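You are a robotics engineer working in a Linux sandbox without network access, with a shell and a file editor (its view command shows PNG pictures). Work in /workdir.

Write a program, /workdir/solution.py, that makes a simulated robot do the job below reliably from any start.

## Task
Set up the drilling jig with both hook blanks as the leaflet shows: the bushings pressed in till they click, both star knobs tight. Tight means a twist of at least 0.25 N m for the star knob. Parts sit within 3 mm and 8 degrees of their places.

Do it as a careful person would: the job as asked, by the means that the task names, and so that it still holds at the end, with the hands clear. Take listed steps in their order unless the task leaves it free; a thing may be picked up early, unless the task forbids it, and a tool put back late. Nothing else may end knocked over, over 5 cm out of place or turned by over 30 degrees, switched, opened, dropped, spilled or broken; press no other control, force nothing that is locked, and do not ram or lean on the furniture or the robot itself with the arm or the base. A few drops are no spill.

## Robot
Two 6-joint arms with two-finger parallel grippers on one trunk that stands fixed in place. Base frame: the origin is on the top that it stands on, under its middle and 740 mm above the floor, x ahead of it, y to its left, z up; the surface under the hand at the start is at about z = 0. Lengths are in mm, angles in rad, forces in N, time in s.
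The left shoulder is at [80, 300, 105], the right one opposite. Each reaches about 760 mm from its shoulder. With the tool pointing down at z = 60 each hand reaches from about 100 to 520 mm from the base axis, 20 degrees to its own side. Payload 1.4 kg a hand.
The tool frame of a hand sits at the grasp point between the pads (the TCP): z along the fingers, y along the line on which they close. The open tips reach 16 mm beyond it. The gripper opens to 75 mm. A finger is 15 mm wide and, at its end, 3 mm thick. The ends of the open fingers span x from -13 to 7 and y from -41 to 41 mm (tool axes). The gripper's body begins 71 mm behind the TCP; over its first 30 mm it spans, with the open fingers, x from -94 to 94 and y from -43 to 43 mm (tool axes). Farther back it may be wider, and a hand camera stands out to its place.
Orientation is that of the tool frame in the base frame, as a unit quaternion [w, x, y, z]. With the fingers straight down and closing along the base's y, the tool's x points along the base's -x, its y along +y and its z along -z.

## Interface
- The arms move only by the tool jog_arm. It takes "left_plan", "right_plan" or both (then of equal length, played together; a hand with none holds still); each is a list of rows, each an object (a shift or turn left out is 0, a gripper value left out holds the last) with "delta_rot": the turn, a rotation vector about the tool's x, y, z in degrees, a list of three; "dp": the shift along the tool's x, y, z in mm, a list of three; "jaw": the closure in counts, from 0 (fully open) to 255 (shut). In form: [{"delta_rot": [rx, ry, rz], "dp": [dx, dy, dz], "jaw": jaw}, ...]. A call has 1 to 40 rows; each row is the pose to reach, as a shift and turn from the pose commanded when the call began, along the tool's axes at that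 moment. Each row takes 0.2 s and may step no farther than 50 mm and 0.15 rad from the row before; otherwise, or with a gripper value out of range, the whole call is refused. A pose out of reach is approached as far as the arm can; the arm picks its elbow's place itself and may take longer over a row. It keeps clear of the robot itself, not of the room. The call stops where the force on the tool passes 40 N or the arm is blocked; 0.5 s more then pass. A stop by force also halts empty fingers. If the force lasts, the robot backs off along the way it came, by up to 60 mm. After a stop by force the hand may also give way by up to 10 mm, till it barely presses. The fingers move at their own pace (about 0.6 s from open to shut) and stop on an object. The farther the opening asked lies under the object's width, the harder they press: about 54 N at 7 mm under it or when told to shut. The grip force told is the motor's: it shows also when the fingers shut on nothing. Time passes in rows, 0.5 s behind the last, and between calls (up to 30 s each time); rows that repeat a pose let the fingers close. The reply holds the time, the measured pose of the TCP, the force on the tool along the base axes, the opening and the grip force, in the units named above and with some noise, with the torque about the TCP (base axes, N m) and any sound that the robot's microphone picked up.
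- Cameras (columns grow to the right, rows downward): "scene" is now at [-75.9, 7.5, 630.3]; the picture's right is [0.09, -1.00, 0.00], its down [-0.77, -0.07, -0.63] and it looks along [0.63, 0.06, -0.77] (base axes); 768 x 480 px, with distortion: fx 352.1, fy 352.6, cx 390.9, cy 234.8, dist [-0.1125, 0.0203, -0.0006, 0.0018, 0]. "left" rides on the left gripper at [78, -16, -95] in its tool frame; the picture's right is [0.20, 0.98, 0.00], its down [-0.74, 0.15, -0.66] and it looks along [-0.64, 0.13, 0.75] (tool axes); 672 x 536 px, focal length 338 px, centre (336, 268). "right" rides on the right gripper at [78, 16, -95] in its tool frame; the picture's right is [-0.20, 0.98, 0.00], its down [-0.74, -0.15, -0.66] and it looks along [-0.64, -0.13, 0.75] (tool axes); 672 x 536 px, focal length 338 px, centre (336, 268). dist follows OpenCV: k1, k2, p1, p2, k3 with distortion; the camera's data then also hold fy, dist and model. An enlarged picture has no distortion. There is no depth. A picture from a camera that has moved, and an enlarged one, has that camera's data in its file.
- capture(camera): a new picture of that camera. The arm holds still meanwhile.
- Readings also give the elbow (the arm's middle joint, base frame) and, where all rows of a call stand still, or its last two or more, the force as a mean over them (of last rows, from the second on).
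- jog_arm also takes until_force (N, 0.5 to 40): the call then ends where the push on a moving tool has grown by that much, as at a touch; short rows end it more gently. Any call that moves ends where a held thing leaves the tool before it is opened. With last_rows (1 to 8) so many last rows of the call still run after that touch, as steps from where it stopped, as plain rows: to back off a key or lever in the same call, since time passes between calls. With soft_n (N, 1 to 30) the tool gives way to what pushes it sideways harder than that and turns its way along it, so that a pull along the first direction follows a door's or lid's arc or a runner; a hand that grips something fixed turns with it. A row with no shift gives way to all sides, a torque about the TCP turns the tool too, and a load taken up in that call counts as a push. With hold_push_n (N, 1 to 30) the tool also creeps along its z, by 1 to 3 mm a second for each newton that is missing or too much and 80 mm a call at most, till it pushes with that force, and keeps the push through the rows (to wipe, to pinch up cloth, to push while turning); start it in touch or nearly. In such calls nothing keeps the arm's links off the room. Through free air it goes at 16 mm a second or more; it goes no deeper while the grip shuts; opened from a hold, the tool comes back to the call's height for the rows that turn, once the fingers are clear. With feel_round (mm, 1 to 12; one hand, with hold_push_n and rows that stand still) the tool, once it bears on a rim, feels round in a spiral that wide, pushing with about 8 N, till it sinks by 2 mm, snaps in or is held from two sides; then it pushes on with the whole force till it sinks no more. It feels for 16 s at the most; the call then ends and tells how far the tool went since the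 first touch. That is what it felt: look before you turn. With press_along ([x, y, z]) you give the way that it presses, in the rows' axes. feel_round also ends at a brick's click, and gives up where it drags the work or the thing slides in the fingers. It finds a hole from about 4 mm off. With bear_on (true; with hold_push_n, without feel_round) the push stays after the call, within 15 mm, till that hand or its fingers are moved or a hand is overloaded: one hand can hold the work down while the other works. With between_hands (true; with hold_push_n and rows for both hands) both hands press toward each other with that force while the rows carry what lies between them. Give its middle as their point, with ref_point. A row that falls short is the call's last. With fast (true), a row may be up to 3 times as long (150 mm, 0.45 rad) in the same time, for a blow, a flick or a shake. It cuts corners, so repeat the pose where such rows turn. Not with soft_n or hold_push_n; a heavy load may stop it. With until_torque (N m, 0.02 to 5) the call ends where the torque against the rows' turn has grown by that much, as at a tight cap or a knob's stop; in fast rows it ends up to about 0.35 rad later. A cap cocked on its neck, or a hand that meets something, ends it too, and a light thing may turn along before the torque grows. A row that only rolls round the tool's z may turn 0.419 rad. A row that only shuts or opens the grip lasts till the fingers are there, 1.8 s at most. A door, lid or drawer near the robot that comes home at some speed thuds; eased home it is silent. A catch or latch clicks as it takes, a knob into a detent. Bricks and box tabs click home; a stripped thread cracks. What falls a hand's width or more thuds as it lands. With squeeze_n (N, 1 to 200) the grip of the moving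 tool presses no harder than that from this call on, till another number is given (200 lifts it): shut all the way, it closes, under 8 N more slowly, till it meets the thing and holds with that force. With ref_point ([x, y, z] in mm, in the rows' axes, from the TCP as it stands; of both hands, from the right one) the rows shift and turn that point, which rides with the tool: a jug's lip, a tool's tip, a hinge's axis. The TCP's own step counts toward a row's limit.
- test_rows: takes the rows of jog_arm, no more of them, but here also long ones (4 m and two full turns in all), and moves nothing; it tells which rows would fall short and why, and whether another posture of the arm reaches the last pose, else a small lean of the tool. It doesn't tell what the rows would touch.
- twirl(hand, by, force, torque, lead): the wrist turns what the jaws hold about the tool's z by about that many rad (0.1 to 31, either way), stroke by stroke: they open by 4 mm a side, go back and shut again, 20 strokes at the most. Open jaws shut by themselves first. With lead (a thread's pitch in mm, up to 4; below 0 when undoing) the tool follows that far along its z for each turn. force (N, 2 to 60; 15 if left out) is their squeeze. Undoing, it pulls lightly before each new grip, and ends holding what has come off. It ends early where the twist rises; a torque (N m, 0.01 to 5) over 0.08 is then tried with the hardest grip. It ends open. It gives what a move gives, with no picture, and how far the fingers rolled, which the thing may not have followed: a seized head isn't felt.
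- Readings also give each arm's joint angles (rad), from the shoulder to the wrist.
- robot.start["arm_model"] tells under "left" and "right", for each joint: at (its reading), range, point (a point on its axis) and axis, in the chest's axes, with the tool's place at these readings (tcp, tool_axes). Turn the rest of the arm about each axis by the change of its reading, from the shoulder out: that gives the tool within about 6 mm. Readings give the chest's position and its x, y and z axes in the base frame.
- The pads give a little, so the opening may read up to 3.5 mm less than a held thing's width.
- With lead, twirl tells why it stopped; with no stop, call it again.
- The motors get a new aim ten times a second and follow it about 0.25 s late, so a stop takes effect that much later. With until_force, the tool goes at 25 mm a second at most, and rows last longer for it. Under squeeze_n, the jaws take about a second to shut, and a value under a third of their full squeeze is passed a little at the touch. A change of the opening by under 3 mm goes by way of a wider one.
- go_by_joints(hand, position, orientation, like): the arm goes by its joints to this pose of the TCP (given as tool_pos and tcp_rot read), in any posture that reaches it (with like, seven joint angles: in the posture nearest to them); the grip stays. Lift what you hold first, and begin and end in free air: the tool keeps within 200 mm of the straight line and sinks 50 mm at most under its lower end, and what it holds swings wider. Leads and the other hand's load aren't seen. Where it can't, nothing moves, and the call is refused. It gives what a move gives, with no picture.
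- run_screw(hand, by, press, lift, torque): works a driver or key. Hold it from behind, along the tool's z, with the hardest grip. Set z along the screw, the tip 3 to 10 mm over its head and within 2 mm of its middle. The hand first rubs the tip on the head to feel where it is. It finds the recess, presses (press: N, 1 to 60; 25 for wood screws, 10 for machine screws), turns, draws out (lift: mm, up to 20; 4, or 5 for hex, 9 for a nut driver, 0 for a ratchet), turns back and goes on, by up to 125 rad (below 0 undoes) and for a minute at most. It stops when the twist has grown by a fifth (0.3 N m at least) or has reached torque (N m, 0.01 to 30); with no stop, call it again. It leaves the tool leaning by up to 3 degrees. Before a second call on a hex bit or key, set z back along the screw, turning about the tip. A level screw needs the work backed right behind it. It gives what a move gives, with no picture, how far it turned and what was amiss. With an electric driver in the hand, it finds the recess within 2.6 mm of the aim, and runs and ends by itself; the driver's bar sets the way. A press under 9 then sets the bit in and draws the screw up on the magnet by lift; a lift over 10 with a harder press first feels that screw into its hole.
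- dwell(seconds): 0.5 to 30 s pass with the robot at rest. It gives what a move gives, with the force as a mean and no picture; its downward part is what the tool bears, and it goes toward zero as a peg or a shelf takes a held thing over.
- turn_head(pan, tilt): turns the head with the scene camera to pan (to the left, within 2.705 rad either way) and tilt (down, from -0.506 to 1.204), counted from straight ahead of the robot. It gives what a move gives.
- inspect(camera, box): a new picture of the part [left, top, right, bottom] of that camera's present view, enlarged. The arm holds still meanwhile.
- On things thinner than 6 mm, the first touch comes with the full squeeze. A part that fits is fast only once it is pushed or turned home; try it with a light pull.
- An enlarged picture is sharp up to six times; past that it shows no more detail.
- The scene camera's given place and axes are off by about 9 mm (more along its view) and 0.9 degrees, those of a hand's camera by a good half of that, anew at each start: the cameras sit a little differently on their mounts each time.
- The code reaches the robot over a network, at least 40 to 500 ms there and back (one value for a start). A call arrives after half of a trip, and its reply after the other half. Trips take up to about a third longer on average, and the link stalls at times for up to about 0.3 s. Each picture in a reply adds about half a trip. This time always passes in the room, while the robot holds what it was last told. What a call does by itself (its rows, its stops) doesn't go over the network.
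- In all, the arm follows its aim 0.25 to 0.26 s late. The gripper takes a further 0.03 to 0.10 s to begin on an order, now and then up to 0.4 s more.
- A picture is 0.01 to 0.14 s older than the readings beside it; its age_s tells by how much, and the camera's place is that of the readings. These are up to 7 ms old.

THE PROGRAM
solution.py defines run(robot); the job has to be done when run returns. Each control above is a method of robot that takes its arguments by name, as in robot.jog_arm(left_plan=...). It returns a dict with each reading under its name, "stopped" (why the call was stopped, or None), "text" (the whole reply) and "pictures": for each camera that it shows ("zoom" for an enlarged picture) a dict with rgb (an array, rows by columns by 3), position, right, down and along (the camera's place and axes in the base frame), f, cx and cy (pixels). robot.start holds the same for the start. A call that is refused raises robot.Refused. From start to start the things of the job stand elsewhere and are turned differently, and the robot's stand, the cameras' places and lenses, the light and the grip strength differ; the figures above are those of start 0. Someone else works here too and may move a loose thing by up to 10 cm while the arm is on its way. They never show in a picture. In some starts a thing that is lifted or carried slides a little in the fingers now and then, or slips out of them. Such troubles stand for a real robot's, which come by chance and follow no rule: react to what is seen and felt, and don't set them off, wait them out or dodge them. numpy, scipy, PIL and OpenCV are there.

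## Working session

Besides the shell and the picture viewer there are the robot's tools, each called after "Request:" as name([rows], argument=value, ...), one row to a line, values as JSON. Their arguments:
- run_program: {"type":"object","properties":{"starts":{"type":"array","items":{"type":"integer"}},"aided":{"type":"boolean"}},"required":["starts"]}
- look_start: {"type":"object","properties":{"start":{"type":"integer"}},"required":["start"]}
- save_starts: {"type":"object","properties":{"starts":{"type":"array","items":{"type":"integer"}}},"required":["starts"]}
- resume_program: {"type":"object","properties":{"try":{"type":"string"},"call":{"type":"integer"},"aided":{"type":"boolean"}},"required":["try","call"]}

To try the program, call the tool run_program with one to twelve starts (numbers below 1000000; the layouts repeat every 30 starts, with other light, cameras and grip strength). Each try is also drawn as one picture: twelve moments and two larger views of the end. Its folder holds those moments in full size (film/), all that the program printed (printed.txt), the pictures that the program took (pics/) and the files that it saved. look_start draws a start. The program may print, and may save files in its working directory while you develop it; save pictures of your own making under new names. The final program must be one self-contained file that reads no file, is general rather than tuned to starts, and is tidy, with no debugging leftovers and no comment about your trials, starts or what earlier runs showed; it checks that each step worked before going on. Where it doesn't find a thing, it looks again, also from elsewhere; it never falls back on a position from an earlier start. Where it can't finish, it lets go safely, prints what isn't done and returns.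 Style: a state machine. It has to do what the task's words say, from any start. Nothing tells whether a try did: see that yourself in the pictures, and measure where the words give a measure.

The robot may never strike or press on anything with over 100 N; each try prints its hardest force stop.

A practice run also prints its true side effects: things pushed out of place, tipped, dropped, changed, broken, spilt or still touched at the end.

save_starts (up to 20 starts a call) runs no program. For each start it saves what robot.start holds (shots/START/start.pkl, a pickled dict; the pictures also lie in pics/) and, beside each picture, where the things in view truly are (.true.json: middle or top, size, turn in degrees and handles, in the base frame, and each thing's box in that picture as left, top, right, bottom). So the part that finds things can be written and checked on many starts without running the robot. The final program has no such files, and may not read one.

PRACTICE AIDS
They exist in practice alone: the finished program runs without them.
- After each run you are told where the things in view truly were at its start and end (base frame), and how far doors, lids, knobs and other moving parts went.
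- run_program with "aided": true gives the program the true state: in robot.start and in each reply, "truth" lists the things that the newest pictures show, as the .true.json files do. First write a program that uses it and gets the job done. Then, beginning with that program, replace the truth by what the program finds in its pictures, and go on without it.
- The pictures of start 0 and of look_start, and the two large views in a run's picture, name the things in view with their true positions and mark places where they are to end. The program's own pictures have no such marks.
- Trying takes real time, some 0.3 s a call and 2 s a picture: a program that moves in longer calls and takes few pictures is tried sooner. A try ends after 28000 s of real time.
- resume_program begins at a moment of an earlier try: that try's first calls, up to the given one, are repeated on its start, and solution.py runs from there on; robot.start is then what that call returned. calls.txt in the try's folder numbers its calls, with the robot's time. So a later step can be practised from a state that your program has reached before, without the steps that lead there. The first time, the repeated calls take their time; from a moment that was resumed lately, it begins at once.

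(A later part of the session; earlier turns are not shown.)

```bash
cd /workdir; cat src/a_math.py src/b_shape.py src/c_models.py
```

```text
"""Sets up the drilling jig as its leaflet shows.

All that is known of the room is kept as solids in the frame of the build
board. Cameras, arms and parts are located by fitting these solids to the edges
in the pictures, and each part is steered onto its seat under the hand's camera.
"""

import contextlib
import enum
import itertools
import math
from collections import Counter
from dataclasses import dataclass

import cv2
import numpy as np
from scipy.spatial import ConvexHull
from scipy.spatial.transform import Rotation

# ---------------------------------------------------------------------------
# Poses (4 x 4 matrices, millimetres)
# ---------------------------------------------------------------------------

DEG = math.pi / 180
UP = np.array([0.0, 0.0, 1.0])
X, Y, Z = 0, 1, 2
inv = np.linalg.inv
norm = np.linalg.norm


class Trouble(Exception):
    """A step did not go as intended."""


class NoWay(Trouble):
    """A move was not begun, as the arm cannot make it."""


# Odd pictures and readings can make the sums fail too.
FAILURES = (Trouble, ArithmeticError, LookupError, ValueError, cv2.error)


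def pose(position=(0, 0, 0), rotation=None):
    T = np.eye(4)
    T[:3, 3] = position
    if rotation is not None:
        T[:3, :3] = rotation
    return T


def shift(x=0.0, y=0.0, z=0.0):
    return pose((x, y, z))


def turn(axis, angle):
    """Rotation about X, Y or Z; an array of angles gives an array of poses."""
    c, s = np.cos(angle), np.sin(angle)
    i, j = (axis + 1) % 3, (axis + 2) % 3
    T = np.zeros(np.shape(angle) + (4, 4)) + np.eye(4)
    T[..., i, i], T[..., i, j], T[..., j, i], T[..., j, j] = c, -s, s, c
    return T


def rot_matrix(vector):
    return cv2.Rodrigues(np.asarray(vector, float))[0]


def rot_vector(T):
    return Rotation.from_matrix(T[..., :3, :3]).as_rotvec()


def about(point, vector, move=(0, 0, 0)):
    """Turn by a rotation vector about a point, then shift."""
    R = rot_matrix(vector)
    return pose(point - R @ point + move, R)


def apply(T, points):
    """Move points by a pose, or a list of points by each of many poses."""
    origin = T[:3, 3] if T.ndim == 2 else T[..., None, :3, 3]
    return np.asarray(points, float) @ np.swapaxes(T[..., :3, :3], -1, -2) + origin


def heading(T):
    return math.atan2(T[1, 0], T[0, 0])


def angle_between(a, b):
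    return math.atan2(norm(np.cross(a, b)), np.dot(a, b))


def turn_onto(a, b):
    """The shortest rotation vector that takes direction a to direction b."""
    axis = np.cross(a, b)
    return axis / max(norm(axis), 1e-12) * angle_between(a, b)


def gap(A, B):
    """Distance and angle between poses."""
    cos = (np.sum(A[..., :3, :3] * B[..., :3, :3], (-1, -2)) - 1) / 2
    return norm(A[..., :3, 3] - B[..., :3, 3], axis=-1), np.arccos(np.clip(cos, -1, 1))


def between(A, B, count):
    """Poses in so many even steps along the straight line from A to B."""
    vector, move = rot_vector(B @ inv(A)), B[:3, 3] - A[:3, 3]
    return np.array([about(A[:3, 3], vector * k, move * k) @ A for k in np.arange(1, count + 1) / count])



# ---------------------------------------------------------------------------
# Solids
# ---------------------------------------------------------------------------

# Log brightness, redness and blueness of each material, and their spreads.
PALETTE = {
    'unknown': (4.80, -0.10, -0.10, 3.00, 3.00, 3.00),
    'robot': (4.80, -0.10, -0.10, 3.00, 3.00, 3.00),
    'table': (5.00, -0.19, -0.02, 0.40, 0.08, 0.08),
    'paper': (5.30, -0.19, 0.00, 0.40, 0.10, 0.10),
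    'board': (4.58, -0.41, -0.17, 0.40, 0.10, 0.09),
    'base': (5.15, -0.10, -0.17, 0.50, 0.09, 0.11),
    'cleat': (4.90, 0.00, -0.31, 0.50, 0.11, 0.13),
    'fence': (4.37, 0.05, -0.20, 0.40, 0.15, 0.13),
    'red': (4.35, 0.64, -0.07, 0.50, 0.25, 0.15),
    'blank': (4.80, -0.07, -0.21, 0.60, 0.10, 0.14),
    'steel': (4.95, -0.15, -0.07, 0.55, 0.12, 0.13),
    'blue': (4.66, -0.55, 0.51, 0.40, 0.20, 0.20),
    'brass': (4.25, 0.03, -1.00, 0.60, 0.25, 0.35),
    'black': (4.00, -0.20, 0.00, 0.50, 0.12, 0.13),
    'foot': (4.39, -0.19, 0.02, 0.45, 0.10, 0.10),
    'finger': (3.90, -0.20, 0.03, 0.50, 0.11, 0.11),
}
MATERIALS = list(PALETTE)
COLOURS = np.array(list(PALETTE.values()), np.float32)


def rectangle(x0, x1, y0, y1):
    return np.array([(x0, y0), (x1, y0), (x1, y1), (x0, y1)], float)


def arc(x, y, radius, start, end, count):
    a = np.linspace(start, end, count) * DEG
    return np.stack([x + radius * np.cos(a), y + radius * np.sin(a)], 1)


def circle(radius, x=0.0, y=0.0, count=28):
    return arc(x, y, radius, 0, 360, count + 1)[:-1]


def inset(outline, by):
    """A counter-clockwise outline with its sides moved inward."""
    side = np.roll(outline, -1, 0) - outline
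    inward = np.stack([-side[:, 1], side[:, 0]], 1) / norm(side, axis=1)[:, None]
    before = np.roll(inward, 1, 0)
    return outline + by * (inward + before) / (1 + np.sum(inward * before, 1))[:, None]


def ring(outline, z):
    return np.column_stack([outline, np.full(len(outline), float(z))])


def walls(outline, z0, z1, bevel=0.0):
    """The rings of an upright prism, with bevelled rims if asked."""
    if not bevel:
        return [ring(outline, z0), ring(outline, z1)]
    rim = inset(outline, bevel)
    return [ring(rim, z0), ring(outline, z0 + abs(bevel)), ring(outline, z1 - abs(bevel)), ring(rim, z1)]


def turned(profile, x=0.0, y=0.0):
    """The rings of a lathe part from its (radius, z) profile."""
    return [ring(circle(r, x, y), z) for r, z in profile]


def block(material, x0, x1, y0, y1, z0, z1):
    return material, walls(rectangle(*sorted((x0, x1)), *sorted((y0, y1))), z0, z1), []


def lattice(low, high, spacing):
    """Points at most so far apart that fill a box."""
    axes = [np.linspace(a, b, math.ceil((b - a) / spacing) + 1) for a, b in zip(low, high)]
    return np.stack(np.meshgrid(*axes), -1).reshape(-1, len(axes))


class Shape:
    """Solids made of stacked rings, with sample points along their edges.

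    Each solid is (material, rings, bores); a bore is a stack of rings too.
    """

    def __init__(self, solids, spacing=1.5):
        self.faces, materials, stacks = [], [], []
        for material, rings, bores in solids:
            bottom, top = [], []
            for k, stack in enumerate([rings, *bores]):
                first = sum(len(r) for r in stacks)
                stacks.extend(stack)
                index = first + np.arange(len(stack) * len(stack[0])).reshape(len(stack), -1)
                index = index[:, ::-1] if k else index
                bottom.append(index[0, ::-1])
                top.append(index[-1])
                for low, high in zip(index, index[1:]):
                    quads = np.stack([low, np.roll(low, -1), np.roll(high, -1), high], 1)
                    self.faces.extend([quad] for quad in quads)
            self.faces.extend([bottom, top])
            materials.extend([MATERIALS.index(material)] * (len(self.faces) - len(materials)))
        self.vertices = np.vstack(stacks)
        self.materials = np.array(materials)
        corners = [self.vertices[loops[0]] for loops in self.faces]
        self.middles = np.array([c.mean(0) for c in corners])
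        normals = np.array([np.cross(c, np.roll(c, -1, 0)).sum(0) for c in corners])
        self.normals = normals / norm(normals, axis=1)[:, None]
        self._sample_edges(spacing)

    def _sample_edges(self, spacing):
        owner = {(a, b): k for k, loops in enumerate(self.faces) for loop in loops
                 for a, b in zip(loop, np.roll(loop, -1))}
        edges = np.array([(a, b, k, owner[b, a]) for (a, b), k in owner.items() if a < b])
        span = self.vertices[edges[:, 1]] - self.vertices[edges[:, 0]]
        length = norm(span, axis=1)
        counts = np.maximum(np.round(length / spacing), 1).astype(int)
        self.edge_of = np.repeat(np.arange(len(edges)), counts)
        self.fraction = np.concatenate([(np.arange(n) + 0.5) / n for n in counts])[:, None]
        self.ends = edges[self.edge_of, :2]
        self.sides = edges[self.edge_of, 2:]
        self.points = self.vertices[self.ends[:, 0]] + self.fraction * span[self.edge_of]
        self.tangents = (span / length[:, None])[self.edge_of]
        bend = np.sum(self.normals[self.sides[:, 0]] * self.normals[self.sides[:, 1]], 1)
        self.sharp = bend < math.cos(35 * DEG)

# ---------------------------------------------------------------------------
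# The workplace, in the frame of the build board (origin on the table under its middle)
# ---------------------------------------------------------------------------

BOTH = (1, -1)
BOARD_SIZE, BOARD_TOP = (260, 680), 11.0
BASE_TOP, STUD_TOP = 29.0, 70.0
STUD_X, STUD_Y = -5.0, 98.0
RAILS_Y, RAIL_TOP = (200, -180), 19.0
THREAD_LENGTH, LEAD = 7.3, 1.25 / (2 * math.pi)     # the lead is in mm for each rad
BASE_PLACE = shift(15)
LEAFLET_WIDTH, LEAFLET_DEPTH, LEAFLET_HEIGHT = 420.0, 150.0, 265.0

TABLE = Shape([block('table', -415, 370, -600, 600, -20, 0)], 200)
SURROUNDS = Shape([block('unknown', 355, 420, -700, 700, 0, 700), block('unknown', -480, 420, -700, -590, 0, 700),
                   block('unknown', -480, 420, 610, 700, 0, 80)], 200)
BOARD = Shape([block('board', -130, 130, -340, 340, 0, BOARD_TOP)], 2.5)
FITTINGS = Shape([solid for s in BOTH for solid in (
    block('cleat', -7, 37, s * 121, s * 131, BOARD_TOP, 19.2),
    block('cleat', 15 + s * 56, 15 + s * 66, -40, 40, BOARD_TOP, 19.2),
    block('cleat', s * 80, s * 88, 166, 234, BOARD_TOP, RAIL_TOP),
    block('cleat', s * 80, s * 88, -200, -160, BOARD_TOP, RAIL_TOP),
    ('cleat', walls(rectangle(s * 35 - 15, s * 35 + 15, -255, -225), BOARD_TOP, 22),
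     [walls(circle(6.9, s * 35, -240), BOARD_TOP, 22)]))])
BASE = Shape([block('base', -55, 55, -120, 120, BOARD_TOP, BASE_TOP),
              block('fence', -38, -23.4, -79.8, 79.8, BASE_TOP - 1, 34.1),
              *(('steel', turned([(3.95, BASE_TOP), (3.95, STUD_TOP - 0.9), (3.05, STUD_TOP)], STUD_X, s * STUD_Y), [])
                for s in BOTH)])
LEAFLET = Shape([('paper', [ring(rectangle(x, x + 4, -LEAFLET_WIDTH / 2, LEAFLET_WIDTH / 2), z)
                            for x, z in ((0, 0), (LEAFLET_DEPTH, LEAFLET_HEIGHT))], [])], 4)

# ---------------------------------------------------------------------------
# The robot's outward shape
# ---------------------------------------------------------------------------

POST = Shape([('robot', [*turned([(58, 0), (58, 20), (36, 24)]), ring(circle(36, -150), 480)], [])], 200)
PEDESTAL = Shape([('robot', turned([(37, -105), (37, -70), (48, -60), (48, 60)]), [])], 200)
FOOT_CORNERS = ((27, 92, 0), (-27, 92, 90), (-27, -92, 180), (27, -92, 270))
FOOT = Shape([('foot', walls(np.vstack([arc(x, y, 8, a, a + 90, 4) for x, y, a in FOOT_CORNERS]), -105, -104.6), [])], 2.5)
LIMBS = [Shape([block('robot', *box)], 200) for box in (
    (-45, 45, -48, 48, -40, 310), (-45, 285, -45, 45, -40, 105), (-40, 105, -45, 45, -110, 40), (-95, 110, -50, 50, -190, -60))]

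TIP = 16.0
FULL_OPENING = 75.0
# Sections of a finger in the tool frame: z, back and front x, inner and outer y from the pad.
FINGER_SECTIONS = np.array([(-60.8, -88.0, 4.0, 5.45, 25.2), (-48.7, -63.4, 6.0, 3.07, 23.2),
                            (-11.4, -28.7, 6.66, 0.64, 7.05), (11.6, -8.7, 6.3, -0.25, 3.3),
                            (TIP, -3.4, 5.85, 0.0, 2.64)])
PALM = Shape([block('finger', -92, 4, -45, 45, -100, -70)], 200)


def finger_shape(side, with_carriage):
    rings = [ring(rectangle(back, front, *sorted((side * inner, side * outer))), z)
             for z, back, front, inner, outer in FINGER_SECTIONS]
    carriage = [block('finger', -15.8, 6.3, -35.4 * side, 22.9 * side, -68.8, -63)] if with_carriage else []
    return Shape([('finger', rings, []), *carriage], 1.0)


FINGERS = {(side, carriage): finger_shape(side, carriage) for side in BOTH for carriage in (False, True)}


def finger_points(opening, levels):
    """Points on both fingers' sections at these levels."""
    points = []
    for z in levels:
        back, front, inner, outer = (np.interp(z, FINGER_SECTIONS[:, 0], column) for column in FINGER_SECTIONS.T[1:])
        points.append(lattice((back, inner + opening / 2, z), (front, outer + opening / 2, z), 7 - z / 8))
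    points = np.vstack(points)
    return np.vstack([points, points * (1, -1, 1)])


def hand_points(side, opening):
    """Points on the fingertips, on the rest of the fingers, and on the body and its camera."""
    body = np.vstack([lattice((-92, -45, -100), (6, 45, -70), 30), lattice((-80, -36, -170), (-8, 36, -130), 40),
                      lattice((66, -14, -116), (94, 14, -90), 14) - (0, 16 * side, 0)])
    return finger_points(opening, (TIP, 11.6, 6)), finger_points(opening, (-2, -11, -23, -36, -49, -61)), body


# ---------------------------------------------------------------------------
# The parts: their shapes, their symmetries and the ways to grip them
# ---------------------------------------------------------------------------

LEAN_STEP = 7.5 * DEG
LEANS = np.arange(0, 360, 7.5) * DEG


@dataclass
class Pinch:
    """The fingers close along an axis of the part through a centre, from any side round that axis."""
    centre: tuple
    axis: int
    width: float
    depths: tuple       # how far the tips may reach past the centre, best first
    cost: float = 0.0   # only from a pinch that costs nothing does a part go onto the jig

    def opening(self, skew=0.0):
        return min(self.width + 13 + 35 * abs(skew), FULL_OPENING)

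    def fits(self, opening):
        """Whether fingers that have shut to this opening hold the part."""
        return -5.5 < opening - self.width < 3


@dataclass
class Grip:
    tool: np.ndarray    # in the part's frame
    pinch: Pinch
    cost: float


class Kind:
    """A kind of part. Its frame lies in its middle, with z up as it sits in the jig."""

    def __init__(self, name, solids, pieces, fold, pinches, rests, spacing=1.5, spins=(np.eye(4),)):
        self.name, self.shape = name, Shape(solids, spacing)
        self.spins = spins      # turns that its silhouette does not tell apart
        self.pieces = [np.vstack(rings) for rings in pieces]
        # A part is known by the colour of its last solid; where that does not show, by its body's.
        self.material = solids[-1][0]
        self.marks = {self.material: [np.vstack(solids[-1][1])], solids[0][0]: self.pieces}
        self.round = fold > 2
        self.twins = turn(Z, np.arange(fold) * 360 / fold * DEG)
        self.rests = rests
        self.size = np.ptp(self.shape.vertices, axis=0)
        self.radius = norm(self.shape.vertices, axis=1).max()
        self.long = self.radius > 60
        self.bulk = lattice(-self.size / 2, self.size / 2, 10)
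        self.attitudes = list(self._attitudes(fold))
        hulls = [ConvexHull(piece).equations for piece in self.pieces]
        self.grips = [self._grip(pinch, flip, rank, lean, hulls) for pinch in pinches
                      for flip in (BOTH if fold == 1 or pinch.axis == Z else (1,))
                      for rank in range(len(pinch.depths)) for lean in LEANS]

    def _attitudes(self, fold):
        """The ways in which the part may lie, each with its odds."""
        if self.round:
            tilts = [turn(Y, tilt * DEG) for tilt in (0, 25, 50, 75, 100, 125, 155, 180)]
        else:
            tilts = [turn(X, tilt * DEG) for tilt in ((0, 90, 270) if self.long else (0, 90, 180, 270))]
        for number, tilt in enumerate(tilts):
            count = max(round(16 * norm(tilt[:2, 2])), 1) if self.round else round(self.radius / 1.5 / fold)
            for yaw in np.arange(count) * 360 / count / (1 if self.round else fold):
                yield turn(Z, yaw * DEG) @ tilt, 0.95 if number else 1.0

    @staticmethod
    def _grip(pinch, flip, rank, lean, hulls):
        y, z = flip * np.eye(3)[pinch.axis], -np.eye(3)[Y if pinch.axis == Z else Z]
        square = pose(pinch.centre, np.stack([np.cross(y, z), y, z], 1))
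        tool = square @ turn(Y, lean) @ shift(z=pinch.depths[rank] - TIP)
        fingers = apply(tool, finger_points(pinch.width + 4, (TIP, 10, 4, -2, -8, -14, -20, -30, -40)))
        blocked = any(np.any(np.all(fingers @ hull[:, :3].T + hull[:, 3] < 1, 1)) for hull in hulls)
        return Grip(tool, pinch, math.inf if blocked else 0.6 * rank + pinch.cost)

    def lowest(self, T):
        return apply(T, self.shape.vertices)[:, 2].min()

    def highest(self, T):
        return apply(T, self.shape.vertices)[:, 2].max()

    def clearance(self, T):
        """How far the fingers have to rise from a grip to be clear of the part."""
        return self.highest(T) - T[2, 3] + 12

    def nearest_twin(self, goal, T):
        """Of the poses that look just like the goal, the one that T reaches with the least turn."""
        if self.round:
            return pose(goal[:3, 3], rot_matrix(turn_onto(T[:3, 2], goal[:3, 2])) @ T[:3, :3])
        twins = goal @ self.twins
        return twins[np.argmin(gap(twins, T)[1])]


ROLLS = turn(X, np.array([0, 22, -22, 45, -45]) * DEG)


def long_pinches(middle, width, thickness, depths):
    """Across the middle; or beside it, which leaves the middle to the other hand."""
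    beside = [(Pinch((s * 45, 0, 0), Y, width, depths[::2], 3), Pinch((s * 45, width / 2 - 5, 0), Z, thickness, (6, 0), 3)) for s in BOTH]
    return [Pinch((middle, 0, 0), Y, width, depths), *itertools.chain(*beside)]


def nest_plate():
    outside = walls(rectangle(-112, 112, -26, 26), -4, 4)
    holes = [walls(circle(4.6, s * STUD_Y, -8), -4, 4) for s in BOTH]
    pocket = np.array([(-35.7, -20.7), (35.7, -20.7), (35.7, 20.7), (5, 20.7), (5, 4.7), (-35.7, 4.7)])
    pockets = [walls(pocket + (s * 43, 0), -4, 4) for s in BOTH]
    return Kind('nest plate', [('red', outside, holes + pockets)], [outside], 1,
                long_pinches(-2, 52, 8, (2.5, 1.2, 0, -1)), [np.eye(4)], spins=ROLLS)


def guide_bar():
    outside = walls(rectangle(-112, 112, -14, 14), -5, 5)
    holes = [walls(circle(r, s * x), -5, 5) for s in BOTH for r, x in ((4.3, STUD_Y), (6, 43))]
    return Kind('guide bar', [('steel', outside, holes), block('blue', -26, 26, -8, 8, 4.8, 5.1)], [outside], 2,
                long_pinches(0, 28, 10, (3.3, 2, 0.5)), [np.eye(4)], spins=ROLLS)


def hook_blank():
    heel, tip = arc(28, -13, 7, -90, 0, 6), arc(27.2, 12.2, 7.8, 0, 170, 11)
    outline = np.vstack([[(-35, -20)], heel, tip, arc(11.3, 12.7, 8.9, -12, -80, 5), [(10.5, 3.8), (-35, 3.8)]])
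    shank, hook = np.vstack([[(-35, -20)], heel, [(35, 3.8), (-35, 3.8)]]), np.vstack([[(16, 3.8), (35, 3.8)], tip])
    pinches = [Pinch((-6, -8, 4.5), Y, 24, (3.8, 2.3, 0.8)), Pinch((-25, -8, 4.5), Y, 24, (4, 1), 3), Pinch((25, 0, 4.5), Y, 40, (4, 1), 3),
               Pinch((0, -8, 0), Z, 19, (5,), 3), Pinch((0, -4.5, 0), X, 70, (5, 3), 7)]
    return Kind('hook blank', [('blank', walls(outline, -9.4, 9.4), [])],
                [walls(shank, -9.4, 9.4), walls(hook, -9.4, 9.4)], 1, pinches, [np.eye(4), turn(X, 90 * DEG)], 1.0)


def drill_bushing():
    outside = turned([(4.8, -9), (6, -7.8), (6, 0), (8.2, 0), (9, 0.8), (9, 8.2), (8.2, 9)])
    bore = turned([(3.2, -9), (2.5, -8.3), (2.5, 8.3), (3.2, 9)])
    pinches = [Pinch((0, 0, 4.8), Y, 18, (2.6, 1.3)), Pinch((0, 0, -4.5), Y, 12, (2.6, 1.3), 3), Pinch((0, 0, 0), Z, 18, (2,), 5)]
    return Kind('drill bushing', [('brass', outside, [bore])], [outside[:3], outside[3:]], 24,
                pinches, [np.eye(4), turn(Y, 90 * DEG)], 0.6)


def star_knob():
    def section(z, radius, lobes=0.0):
        a = np.arange(40) * 9 * DEG
        return ring(circle(1, count=40) * (radius + lobes * np.cos(5 * a))[:, None], z - 12.5)

    outside = [section(0, 10.3), section(10.5, 10.3), section(10.5, 16.5, 1.7), section(12.9, 19, 1.7),
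               section(21.8, 19, 1.7), section(25, 16.5, 1.7)]
    return Kind('star knob', [('black', outside, [turned([(4.2, -12.5), (4.2, 11.6), (5.1, 12.5)])])],
                [outside[:2], outside[2:]], 20, [Pinch((0, 0, 5), Y, 40, (6.5, 3.5)), Pinch((0, 0, 0), Z, 25, (6, 2), 5)],
                [np.eye(4), turn(Y, 90 * DEG)], 1.0, turn(Z, np.array([0, 24, 48]) * DEG))


KINDS = PLATE, BLANK, BAR, BUSHING, KNOB = nest_plate(), hook_blank(), guide_bar(), drill_bushing(), star_knob()


@dataclass(eq=False)
class Thing:
    name: str
    shape: Shape
    pose: np.ndarray
    kind: Kind = None


@dataclass(eq=False)
class Seat:
    """A place in the jig, given in the frame of the base or of the part that carries it."""
    name: str
    kind: Kind
    host: str
    place: np.ndarray
    entry: float        # how far over its place the part first meets the jig
    let_go: float = 0.0  # how far over its place the fingers have to leave it
    leeway: tuple = (3, 3)  # how far beside and over its place it may then seem to lie
    part: Thing = None
    done: bool = False
    fast: bool = False  # whether a bushing has clicked, or a knob is tight


def leaflet_steps():
    """The seats in the leaflet's order, the left one of a pair first."""
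    sides = (('left', 1), ('right', -1))
    return [
        Seat('nest plate', PLATE, 'base', shift(STUD_X + 8, 0, 33) @ turn(Z, -90 * DEG), 41, 4),
        *(Seat(f'{name} blank', BLANK, 'nest plate', shift(-43 * s, 0, 5.5), 8, 0.5) for name, s in sides),
        Seat('guide bar', BAR, 'base', shift(STUD_X, 0, 53) @ turn(Z, -90 * DEG), 22),
        *(Seat(f'{name} bushing', BUSHING, 'guide bar', shift(-43 * s, 0, 5), 9, 0, (3, 7)) for name, s in sides),
        *(Seat(f'{name} knob', KNOB, 'base', shift(STUD_X, STUD_Y * s, 70.5), 12, THREAD_LENGTH, (8, 13)) for name, s in sides)]
```

```bash
cd /workdir; cat src/d_vision.py src/e_world.py
```

```text
# ---------------------------------------------------------------------------
# Vision: solids are drawn where they are believed to be, and their edges are
# moved onto the edges of the picture
# ---------------------------------------------------------------------------

NEAR_PLANE = 15.0
TONE = np.array([[1 / 3, 1 / 3, 1 / 3], [1, -1, 0], [0, -1, 1]], np.float32)
CONTRAST = np.array([1.0, 1.3, 1.3], np.float32)
SHADE = 0.5


def tones(rgb):
    """Log brightness, redness and blueness."""
    return np.log(np.asarray(rgb, np.float32) + 8) @ TONE.T


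class View:
    """A picture without distortion, and the pose of the camera that took it."""

    def __init__(self, picture, camera_pose):
        self.rgb = cv2.GaussianBlur(np.asarray(picture['rgb'], np.float32), (0, 0), 0.6)
        self.height, self.width = self.rgb.shape[:2]
        self.f = float(picture['f'])
        self.centre = np.array([picture['cx'], picture['cy']], float) - 0.5
        self.pose = camera_pose
        self.cast = None

    def project(self, points):
        local = apply(inv(self.pose), points)
        return self.pixels(local), local[..., 2]

    def pixels(self, local):
        return local[..., :2] / np.maximum(local[..., 2:], 1e-3) * self.f + self.centre

    def rays(self, uv):
        uv = np.asarray(uv, float)
        return np.concatenate([(uv - self.centre) / self.f, np.ones(uv.shape[:-1] + (1,))], -1)

    def on_plane(self, uv, z):
        ray = self.rays(uv) @ self.pose[:3, :3].T
        return self.pose[:3, 3] + ray * (z - self.pose[2, 3]) / ray[..., 2:]

    def inside(self, uv, margin=0):
        return ((uv[..., 0] >= margin) & (uv[..., 0] <= self.width - 1 - margin)
                & (uv[..., 1] >= margin) & (uv[..., 1] <= self.height - 1 - margin))


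def clip_near(loop):
    if loop[:, 2].min() >= NEAR_PLANE:
        return loop
    kept = []
    for a, b in zip(loop, np.roll(loop, -1, 0)):
        if a[2] >= NEAR_PLANE:
            kept.append(a)
        if (a[2] >= NEAR_PLANE) != (b[2] >= NEAR_PLANE):
            kept.append(a + (b - a) * (NEAR_PLANE - a[2]) / (b[2] - a[2]))
    return np.array(kept).reshape(-1, 3)


class Drawing:
    """The face, body and material that each pixel of a view should show."""

    def __init__(self, view, bodies):
        self.view, self.names = view, list(bodies)
        self.face = np.zeros((view.height, view.width), np.int32)
        nearness = self.nearness = np.zeros(self.face.shape, np.float32)
        planes, owners, materials = [np.zeros((1, 3))], [[-1]], [[0]]
        across = ((np.arange(view.width) - view.centre[0]) / view.f).astype(np.float32)
        down = ((np.arange(view.height) - view.centre[1]) / view.f).astype(np.float32)[:, None]
        size, count = np.array([view.width, view.height]), 1
        for number, (shape, T) in enumerate(bodies.values()):
            M = inv(view.pose) @ T
            vertices, normals = apply(M, shape.vertices), shape.normals @ M[:3, :3].T
            offsets = np.sum(normals * apply(M, shape.middles), 1)
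            plane = (normals / np.minimum(offsets, -1e-6)[:, None]).astype(np.float32)
            uv, ahead = view.pixels(vertices), vertices[:, 2].min() >= NEAR_PLANE
            unseen = vertices[:, 2].max() < NEAR_PLANE or ahead and np.any((uv.max(0) < 0) | (uv.min(0) > size))
            for k in [] if unseen else np.flatnonzero(offsets < -1e-3):
                loops = [uv[loop] if ahead else view.pixels(clip_near(vertices[loop])) for loop in shape.faces[k]]
                if len(loops[0]) < 3:
                    continue
                u0, v0 = np.maximum(loops[0].min(0), 0).astype(int)
                u1, v1 = np.minimum(loops[0].max(0) + 2, size).astype(int)
                if u1 <= u0 or v1 <= v0:
                    continue
                mask = np.zeros((v1 - v0, u1 - u0), np.uint8)
                cv2.fillPoly(mask, [((p - (u0, v0)) * 16).astype(np.int32) for p in loops if len(p) > 2], 1, shift=4)
                near = plane[k, 0] * across[u0:u1] + (plane[k, 1] * down[v0:v1] + plane[k, 2])
                near = np.minimum(near, np.float32(1 / max(vertices[shape.faces[k][0], 2].min(), NEAR_PLANE)))
                front = (mask > 0) & (near > nearness[v0:v1, u0:u1])
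                nearness[v0:v1, u0:u1][front] = near[front]
                self.face[v0:v1, u0:u1][front] = count + k
            planes.append(plane)
            owners.append([number] * len(plane))
            materials.append(shape.materials)
            count += len(plane)
        self.planes, self.owners = np.vstack(planes), np.concatenate(owners)
        self.materials = np.concatenate(materials)

    def face_at(self, uv):
        u = np.clip(np.round(uv[:, 0]), 0, self.view.width - 1).astype(int)
        v = np.clip(np.round(uv[:, 1]), 0, self.view.height - 1).astype(int)
        return self.face[v, u]

    def mask(self, names):
        return np.isin(self.owners, [self.names.index(n) for n in names if n in self.names])[self.face]

    def colour_cast(self):
        """How the picture's tones differ from the nominal ones, judged on the large surfaces."""
        material = self.materials[self.face[::6, ::6]]
        large = np.isin(material, [MATERIALS.index(m) for m in ('table', 'board', 'base')])
        if large.sum() < 200:
            return np.zeros(3, np.float32)
        return np.median(tones(self.view.rgb[::6, ::6][large]) - COLOURS[material[large], :3], 0)


def likeness(tone, material, shade=0.0):
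    """From 0 to 1: how well the tones suit the materials, if shadow may take so much off their brightness."""
    model = COLOURS[material]
    miss = tone - model[..., :3]
    miss[..., 0] -= np.clip(miss[..., 0], -shade, 0)
    return np.exp(-0.25 * np.sum((miss / model[..., 3:]) ** 2, -1))


class Edges:
    """The visible edge points of some bodies in a view, and the picture's edges near each."""

    CHOICES = 4

    def __init__(self, drawing, bodies, names, spacing):
        view = self.view = drawing.view
        eye = view.pose[:3, 3]
        hand = drawing.mask([n for n in drawing.names if 'finger' in n and n not in names])
        hand = cv2.dilate(hand.astype(np.uint8), np.ones((7, 7), np.uint8))
        found = []
        for name in names:
            shape, T = bodies[name]
            sight = apply(inv(T), eye) - shape.points
            facing = np.einsum('nkj,nj->nk', shape.normals[shape.sides], sight) > 0
            index = np.flatnonzero((facing[:, 0] != facing[:, 1]) | (facing[:, 0] & shape.sharp))
            points = apply(T, shape.points[index])
            uv, depth = view.project(points)
            seen = view.inside(uv, 3) & (depth > NEAR_PLANE)
            index, points, uv, depth = index[seen], points[seen], uv[seen], depth[seen]
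            along = view.project(points + 0.1 * shape.tangents[index] @ T[:3, :3].T)[0] - uv
            normal = along[:, ::-1] * (-1, 1) / (norm(along, axis=1)[:, None] + 1e-9)
            faces = np.stack([drawing.face_at(uv + s * normal) for s in (-1.7, 1.7)], 1)
            behind = 1 / np.maximum(np.einsum('nkj,nj->nk', drawing.planes[faces], view.rays(uv)), 1e-6)
            clear = behind > depth[:, None] - 1.5 - 2 * depth[:, None] / view.f
            own = drawing.owners[faces] == drawing.names.index(name)
            keep = clear.any(1) & (clear | own).all(1) & own.any(1) & (norm(along, axis=1) > 0.015 * view.f / depth)
            keep &= hand[uv[:, 1].astype(int), uv[:, 0].astype(int)] == 0
            cell = np.column_stack([uv // spacing, shape.sides[index].min(1)])[keep]
            pick = np.flatnonzero(keep)[np.unique(cell, axis=0, return_index=True)[1]]
            sides = np.stack([drawing.materials[drawing.face_at(uv[pick] + s * normal[pick])] for s in (-2.5, 2.5)], 1)
            found.append((points[pick], uv[pick], normal[pick], sides))
        self.points, self.uv, self.normal, self.sides = map(np.concatenate, zip(*found))
        self.outline = self.sides[:, 0] != self.sides[:, 1]

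    def search(self, reach):
        """Find the likeliest few edges within so many pixels of each point."""
        view, count = self.view, len(self.uv)
        steps = np.arange(-reach - 3, reach + 4, dtype=np.float32)
        line = self.uv[:, None] + steps[None, :, None] * self.normal[:, None]
        aside = (self.normal[:, ::-1] * (1, -1))[:, None]
        rgb = sum(cv2.remap(view.rgb, (line + s * aside).astype(np.float32), None, cv2.INTER_LINEAR,
                            borderMode=cv2.BORDER_REPLICATE) for s in (-1.3, 0, 1.3)) / 3
        tone = tones(rgb) - view.cast
        contrast = norm((tone[:, 4:-2] - tone[:, 2:-4]) * CONTRAST, axis=2)
        before, after = (tone[:, :-6] + tone[:, 1:-5]) / 2, (tone[:, 6:] + tone[:, 5:-1]) / 2
        match = (0.05 + likeness(before, self.sides[:, :1], SHADE)) * (0.05 + likeness(after, self.sides[:, 1:], SHADE))
        slope = norm(rgb[:, 4:-2] - rgb[:, 2:-4], axis=2)
        peak = np.zeros(slope.shape, bool)
        peak[:, 1:-1] = (slope[:, 1:-1] >= slope[:, :-2]) & (slope[:, 1:-1] > slope[:, 2:])
        score = peak * view.inside(line[:, 3:-3], 1) * match * contrast ** 3 / (contrast ** 3 + 0.1 ** 3)
        best = np.argsort(-score, 1)[:, :self.CHOICES]
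        rows = np.arange(count)[:, None]
        a, b, c = (slope[rows, np.clip(best + d, 0, 2 * reach)] for d in (-1, 0, 1))
        self.offsets = best - reach + np.clip(0.5 * (a - c) / np.minimum(a - 2 * b + c, -1e-6), -0.5, 0.5)
        self.scores = score[rows, best] * np.where(self.outline, 1.0, 0.5)[:, None]

    def linearise(self, D, pivot, axes):
        """Pixel shifts across the edges under the displacement D, and their rates of change."""
        points = apply(D, self.points)
        uv, depth = self.view.project(points)
        slant = np.sum(self.normal * (uv - self.view.centre), 1)
        push = np.column_stack([self.normal * self.view.f, -slant]) / depth[:, None] @ self.view.pose[:3, :3].T
        rates = np.hstack([push @ axes, np.cross(points - apply(D, pivot), push) @ axes])
        return np.sum((uv - self.uv) * self.normal, 1), rates


@dataclass
class Fit:
    move: np.ndarray        # displacement of the fitted bodies, in the world
    support: float          # share of their outline that the pictures confirm
    count: int              # number of outline points looked at
    information: np.ndarray  # what the pictures tell about the six parameters


def align(views, bodies, names, pivot, sigma, axes=np.eye(3), riders=()):
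    """Displace the named bodies as one so that their edges meet those of the pictures.

    sigma holds the doubt (mm along the axes, degrees about them through the pivot).
    Riders move along, but their edges do not count.
    """
    pivot, sigma = np.asarray(pivot, float), np.asarray(sigma, float) * np.repeat([1, DEG], 3)
    x, information, edges = np.zeros(6), np.diag(sigma ** -2), []
    rng = np.random.default_rng(0)

    def displacement(x):
        return about(pivot, axes @ x[3:], axes @ x[:3])

    def refine(x, back, widths):
        for width in widths:
            parts = [e.linearise(displacement(x) @ back, apply(inv(back), pivot), axes) for e in edges]
            moved, rates = map(np.concatenate, zip(*parts))
            miss = offsets - moved[:, None]
            share = scores * np.exp(-0.5 * (miss / width) ** 2)
            total = share.sum(1)
            weight = share / (total + 0.08)[:, None] / (1.5 * width) ** 2
            information = rates.T @ (rates * weight.sum(1)[:, None]) + np.diag(sigma ** -2)
            x = x + np.linalg.solve(information, rates.T @ (weight * miss).sum(1) - x / sigma ** 2)
        return x, information, total

    for stage in range(5):
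        back = inv(displacement(x))
        placed = {n: (s, displacement(x) @ T if n in names or n in riders else T) for n, (s, T) in bodies.items()}
        edges = []
        for view in views:
            drawing = Drawing(view, placed)
            view.cast = drawing.colour_cast()
            edges.append(Edges(drawing, placed, names, 5 if stage else 7))
        edges = [e for e in edges if len(e.uv)]
        if sum(len(e.uv) for e in edges) < 12:
            return Fit(np.eye(4), 0.0, 0, np.zeros((6, 6)))
        rates = np.vstack([e.linearise(np.eye(4), apply(displacement(x), pivot), axes)[1] for e in edges])
        if stage == 0:
            reach = int(np.clip(2.5 * np.percentile(norm(rates * sigma, axis=1), 80), 6, 90))
        for e in edges:
            e.search(reach)
        offsets, scores = np.vstack([e.offsets for e in edges]), np.vstack([e.scores for e in edges])
        starts, width = [x], min(reach / 3, 2.0)
        if stage == 0 and reach > 8:
            width = max(reach / 9, 2.0)
            starts += best_guesses(rng, rates, sigma, offsets, scores, width)
        widths = np.geomspace(width, max(width / 2.5, 0.6), 10)
        trials = [refine(start, back, widths) for start in starts]
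        x, information, total = max(trials, key=lambda t: 0.3 * np.log(0.08 + t[2]).sum() - 0.5 * np.sum((t[0] / sigma) ** 2))
        if reach <= 4:
            break
        reach = max(reach // 3, 4)
    outline = np.concatenate([e.outline for e in edges])
    support = float(max(np.mean(total[outline] > 0.05), np.mean(total > 0.05))) if outline.any() else 0.0
    return Fit(displacement(x), support, int(outline.sum()), information - np.diag(sigma ** -2))


def best_guesses(rng, rates, sigma, offsets, scores, width, count=5):
    """Draw displacements within the doubt and keep those that bring the most edges together."""
    some = rng.permutation(len(rates))[:250]
    guesses = rng.normal(size=(1500, 6)) * sigma * 1.2
    for spread in (0.3, None):
        miss = (offsets[some] - (guesses @ rates[some].T)[..., None]).astype(np.float32)
        merit = np.log(0.15 + np.sum(scores[some] * np.exp(-0.5 * (miss / (1.3 * width)) ** 2), 2)).sum(1)
        order = np.argsort(-merit)
        if spread is None:
            return list(guesses[order[:4 * count:4]])
        guesses = np.repeat(guesses[order[:30]], 30, 0) + rng.normal(size=(900, 6)) * sigma * spread


# ---------------------------------------------------------------------------
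# What is where
# ---------------------------------------------------------------------------

class World:
    """The things in the room, as far as they are known."""

    def __init__(self):
        self.things = {}
        self.seats = leaflet_steps()
        for name, shape in (('table', TABLE), ('board', BOARD), ('fittings', FITTINGS)):
            self.add(name, shape, np.eye(4))
        self.add('base', BASE, BASE_PLACE)

    def add(self, name, shape, T, kind=None):
        self.things[name] = Thing(name, shape, T, kind)
        return self.things[name]

    def add_part(self, kind, T):
        name = next(name for k in range(99) if (name := f'{kind.name} {k}') not in self.things)
        return self.add(name, kind.shape, T, kind)

    def remove(self, thing):
        del self.things[thing.name]

    def bodies(self, without=None):
        return {name: (thing.shape, thing.pose) for name, thing in self.things.items() if thing is not without}

    def seated(self):
        return [seat.part for seat in self.seats if seat.part]

    def loose(self, kind=None):
        return [thing for thing in self.things.values()
                if thing.kind and kind in (None, thing.kind) and thing not in self.seated()]

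    def landmarks(self):
        return ['board', 'fittings', 'base', *(part.name for part in self.seated() if not part.kind.round)]

    def host(self, seat):
        return next((other.part for other in self.seats if other.name == seat.host), self.things['base'])

    def seat_pose(self, seat):
        return self.host(seat).pose @ seat.place

    def missing(self, kind):
        return len(self.loose(kind)) < sum(seat.kind is kind and not seat.part for seat in self.seats)

    def terrain(self, without=None, more=()):
        return Terrain({**self.bodies(without), **dict(more), 'surrounds': (SURROUNDS, np.eye(4))})


class Terrain:
    """The height of everything, as seen from far above."""

    EYE, CELL = 20000.0, 2.0

    def __init__(self, bodies):
        picture = {'rgb': np.zeros((680, 440, 3)), 'f': self.EYE / self.CELL, 'cx': 240, 'cy': 340}
        self.view = View(picture, shift(z=self.EYE) @ turn(X, 180 * DEG))
        nearness = np.maximum(Drawing(self.view, bodies).nearness, 1 / self.EYE)
        self.maps = {0: (self.EYE - 1 / nearness.astype(float)).astype(np.float32)}

    def height(self, points, margin=0):
        """The highest ground within the margin of each point, sideways; the lowest for a margin below zero."""
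        if margin not in self.maps:
            disc = cv2.getStructuringElement(cv2.MORPH_ELLIPSE, (2 * round(abs(margin) / self.CELL) + 1,) * 2)
            self.maps[margin] = (cv2.dilate if margin > 0 else cv2.erode)(self.maps[0], disc)
        scale = self.view.f / (self.EYE - points[..., 2])
        u = np.clip(points[..., 0] * scale + self.view.centre[0] + 0.5, 0, self.view.width - 1)
        v = np.clip(self.view.centre[1] + 0.5 - points[..., 1] * scale, 0, self.view.height - 1)
        return self.maps[margin][v.astype(int), u.astype(int)]

    def room(self, points, sideways, below):
        """By how much the lowest of the points clears the margins; below zero it does not."""
        return (points[..., 2] - self.height(points, sideways)).min(-1) - below
```

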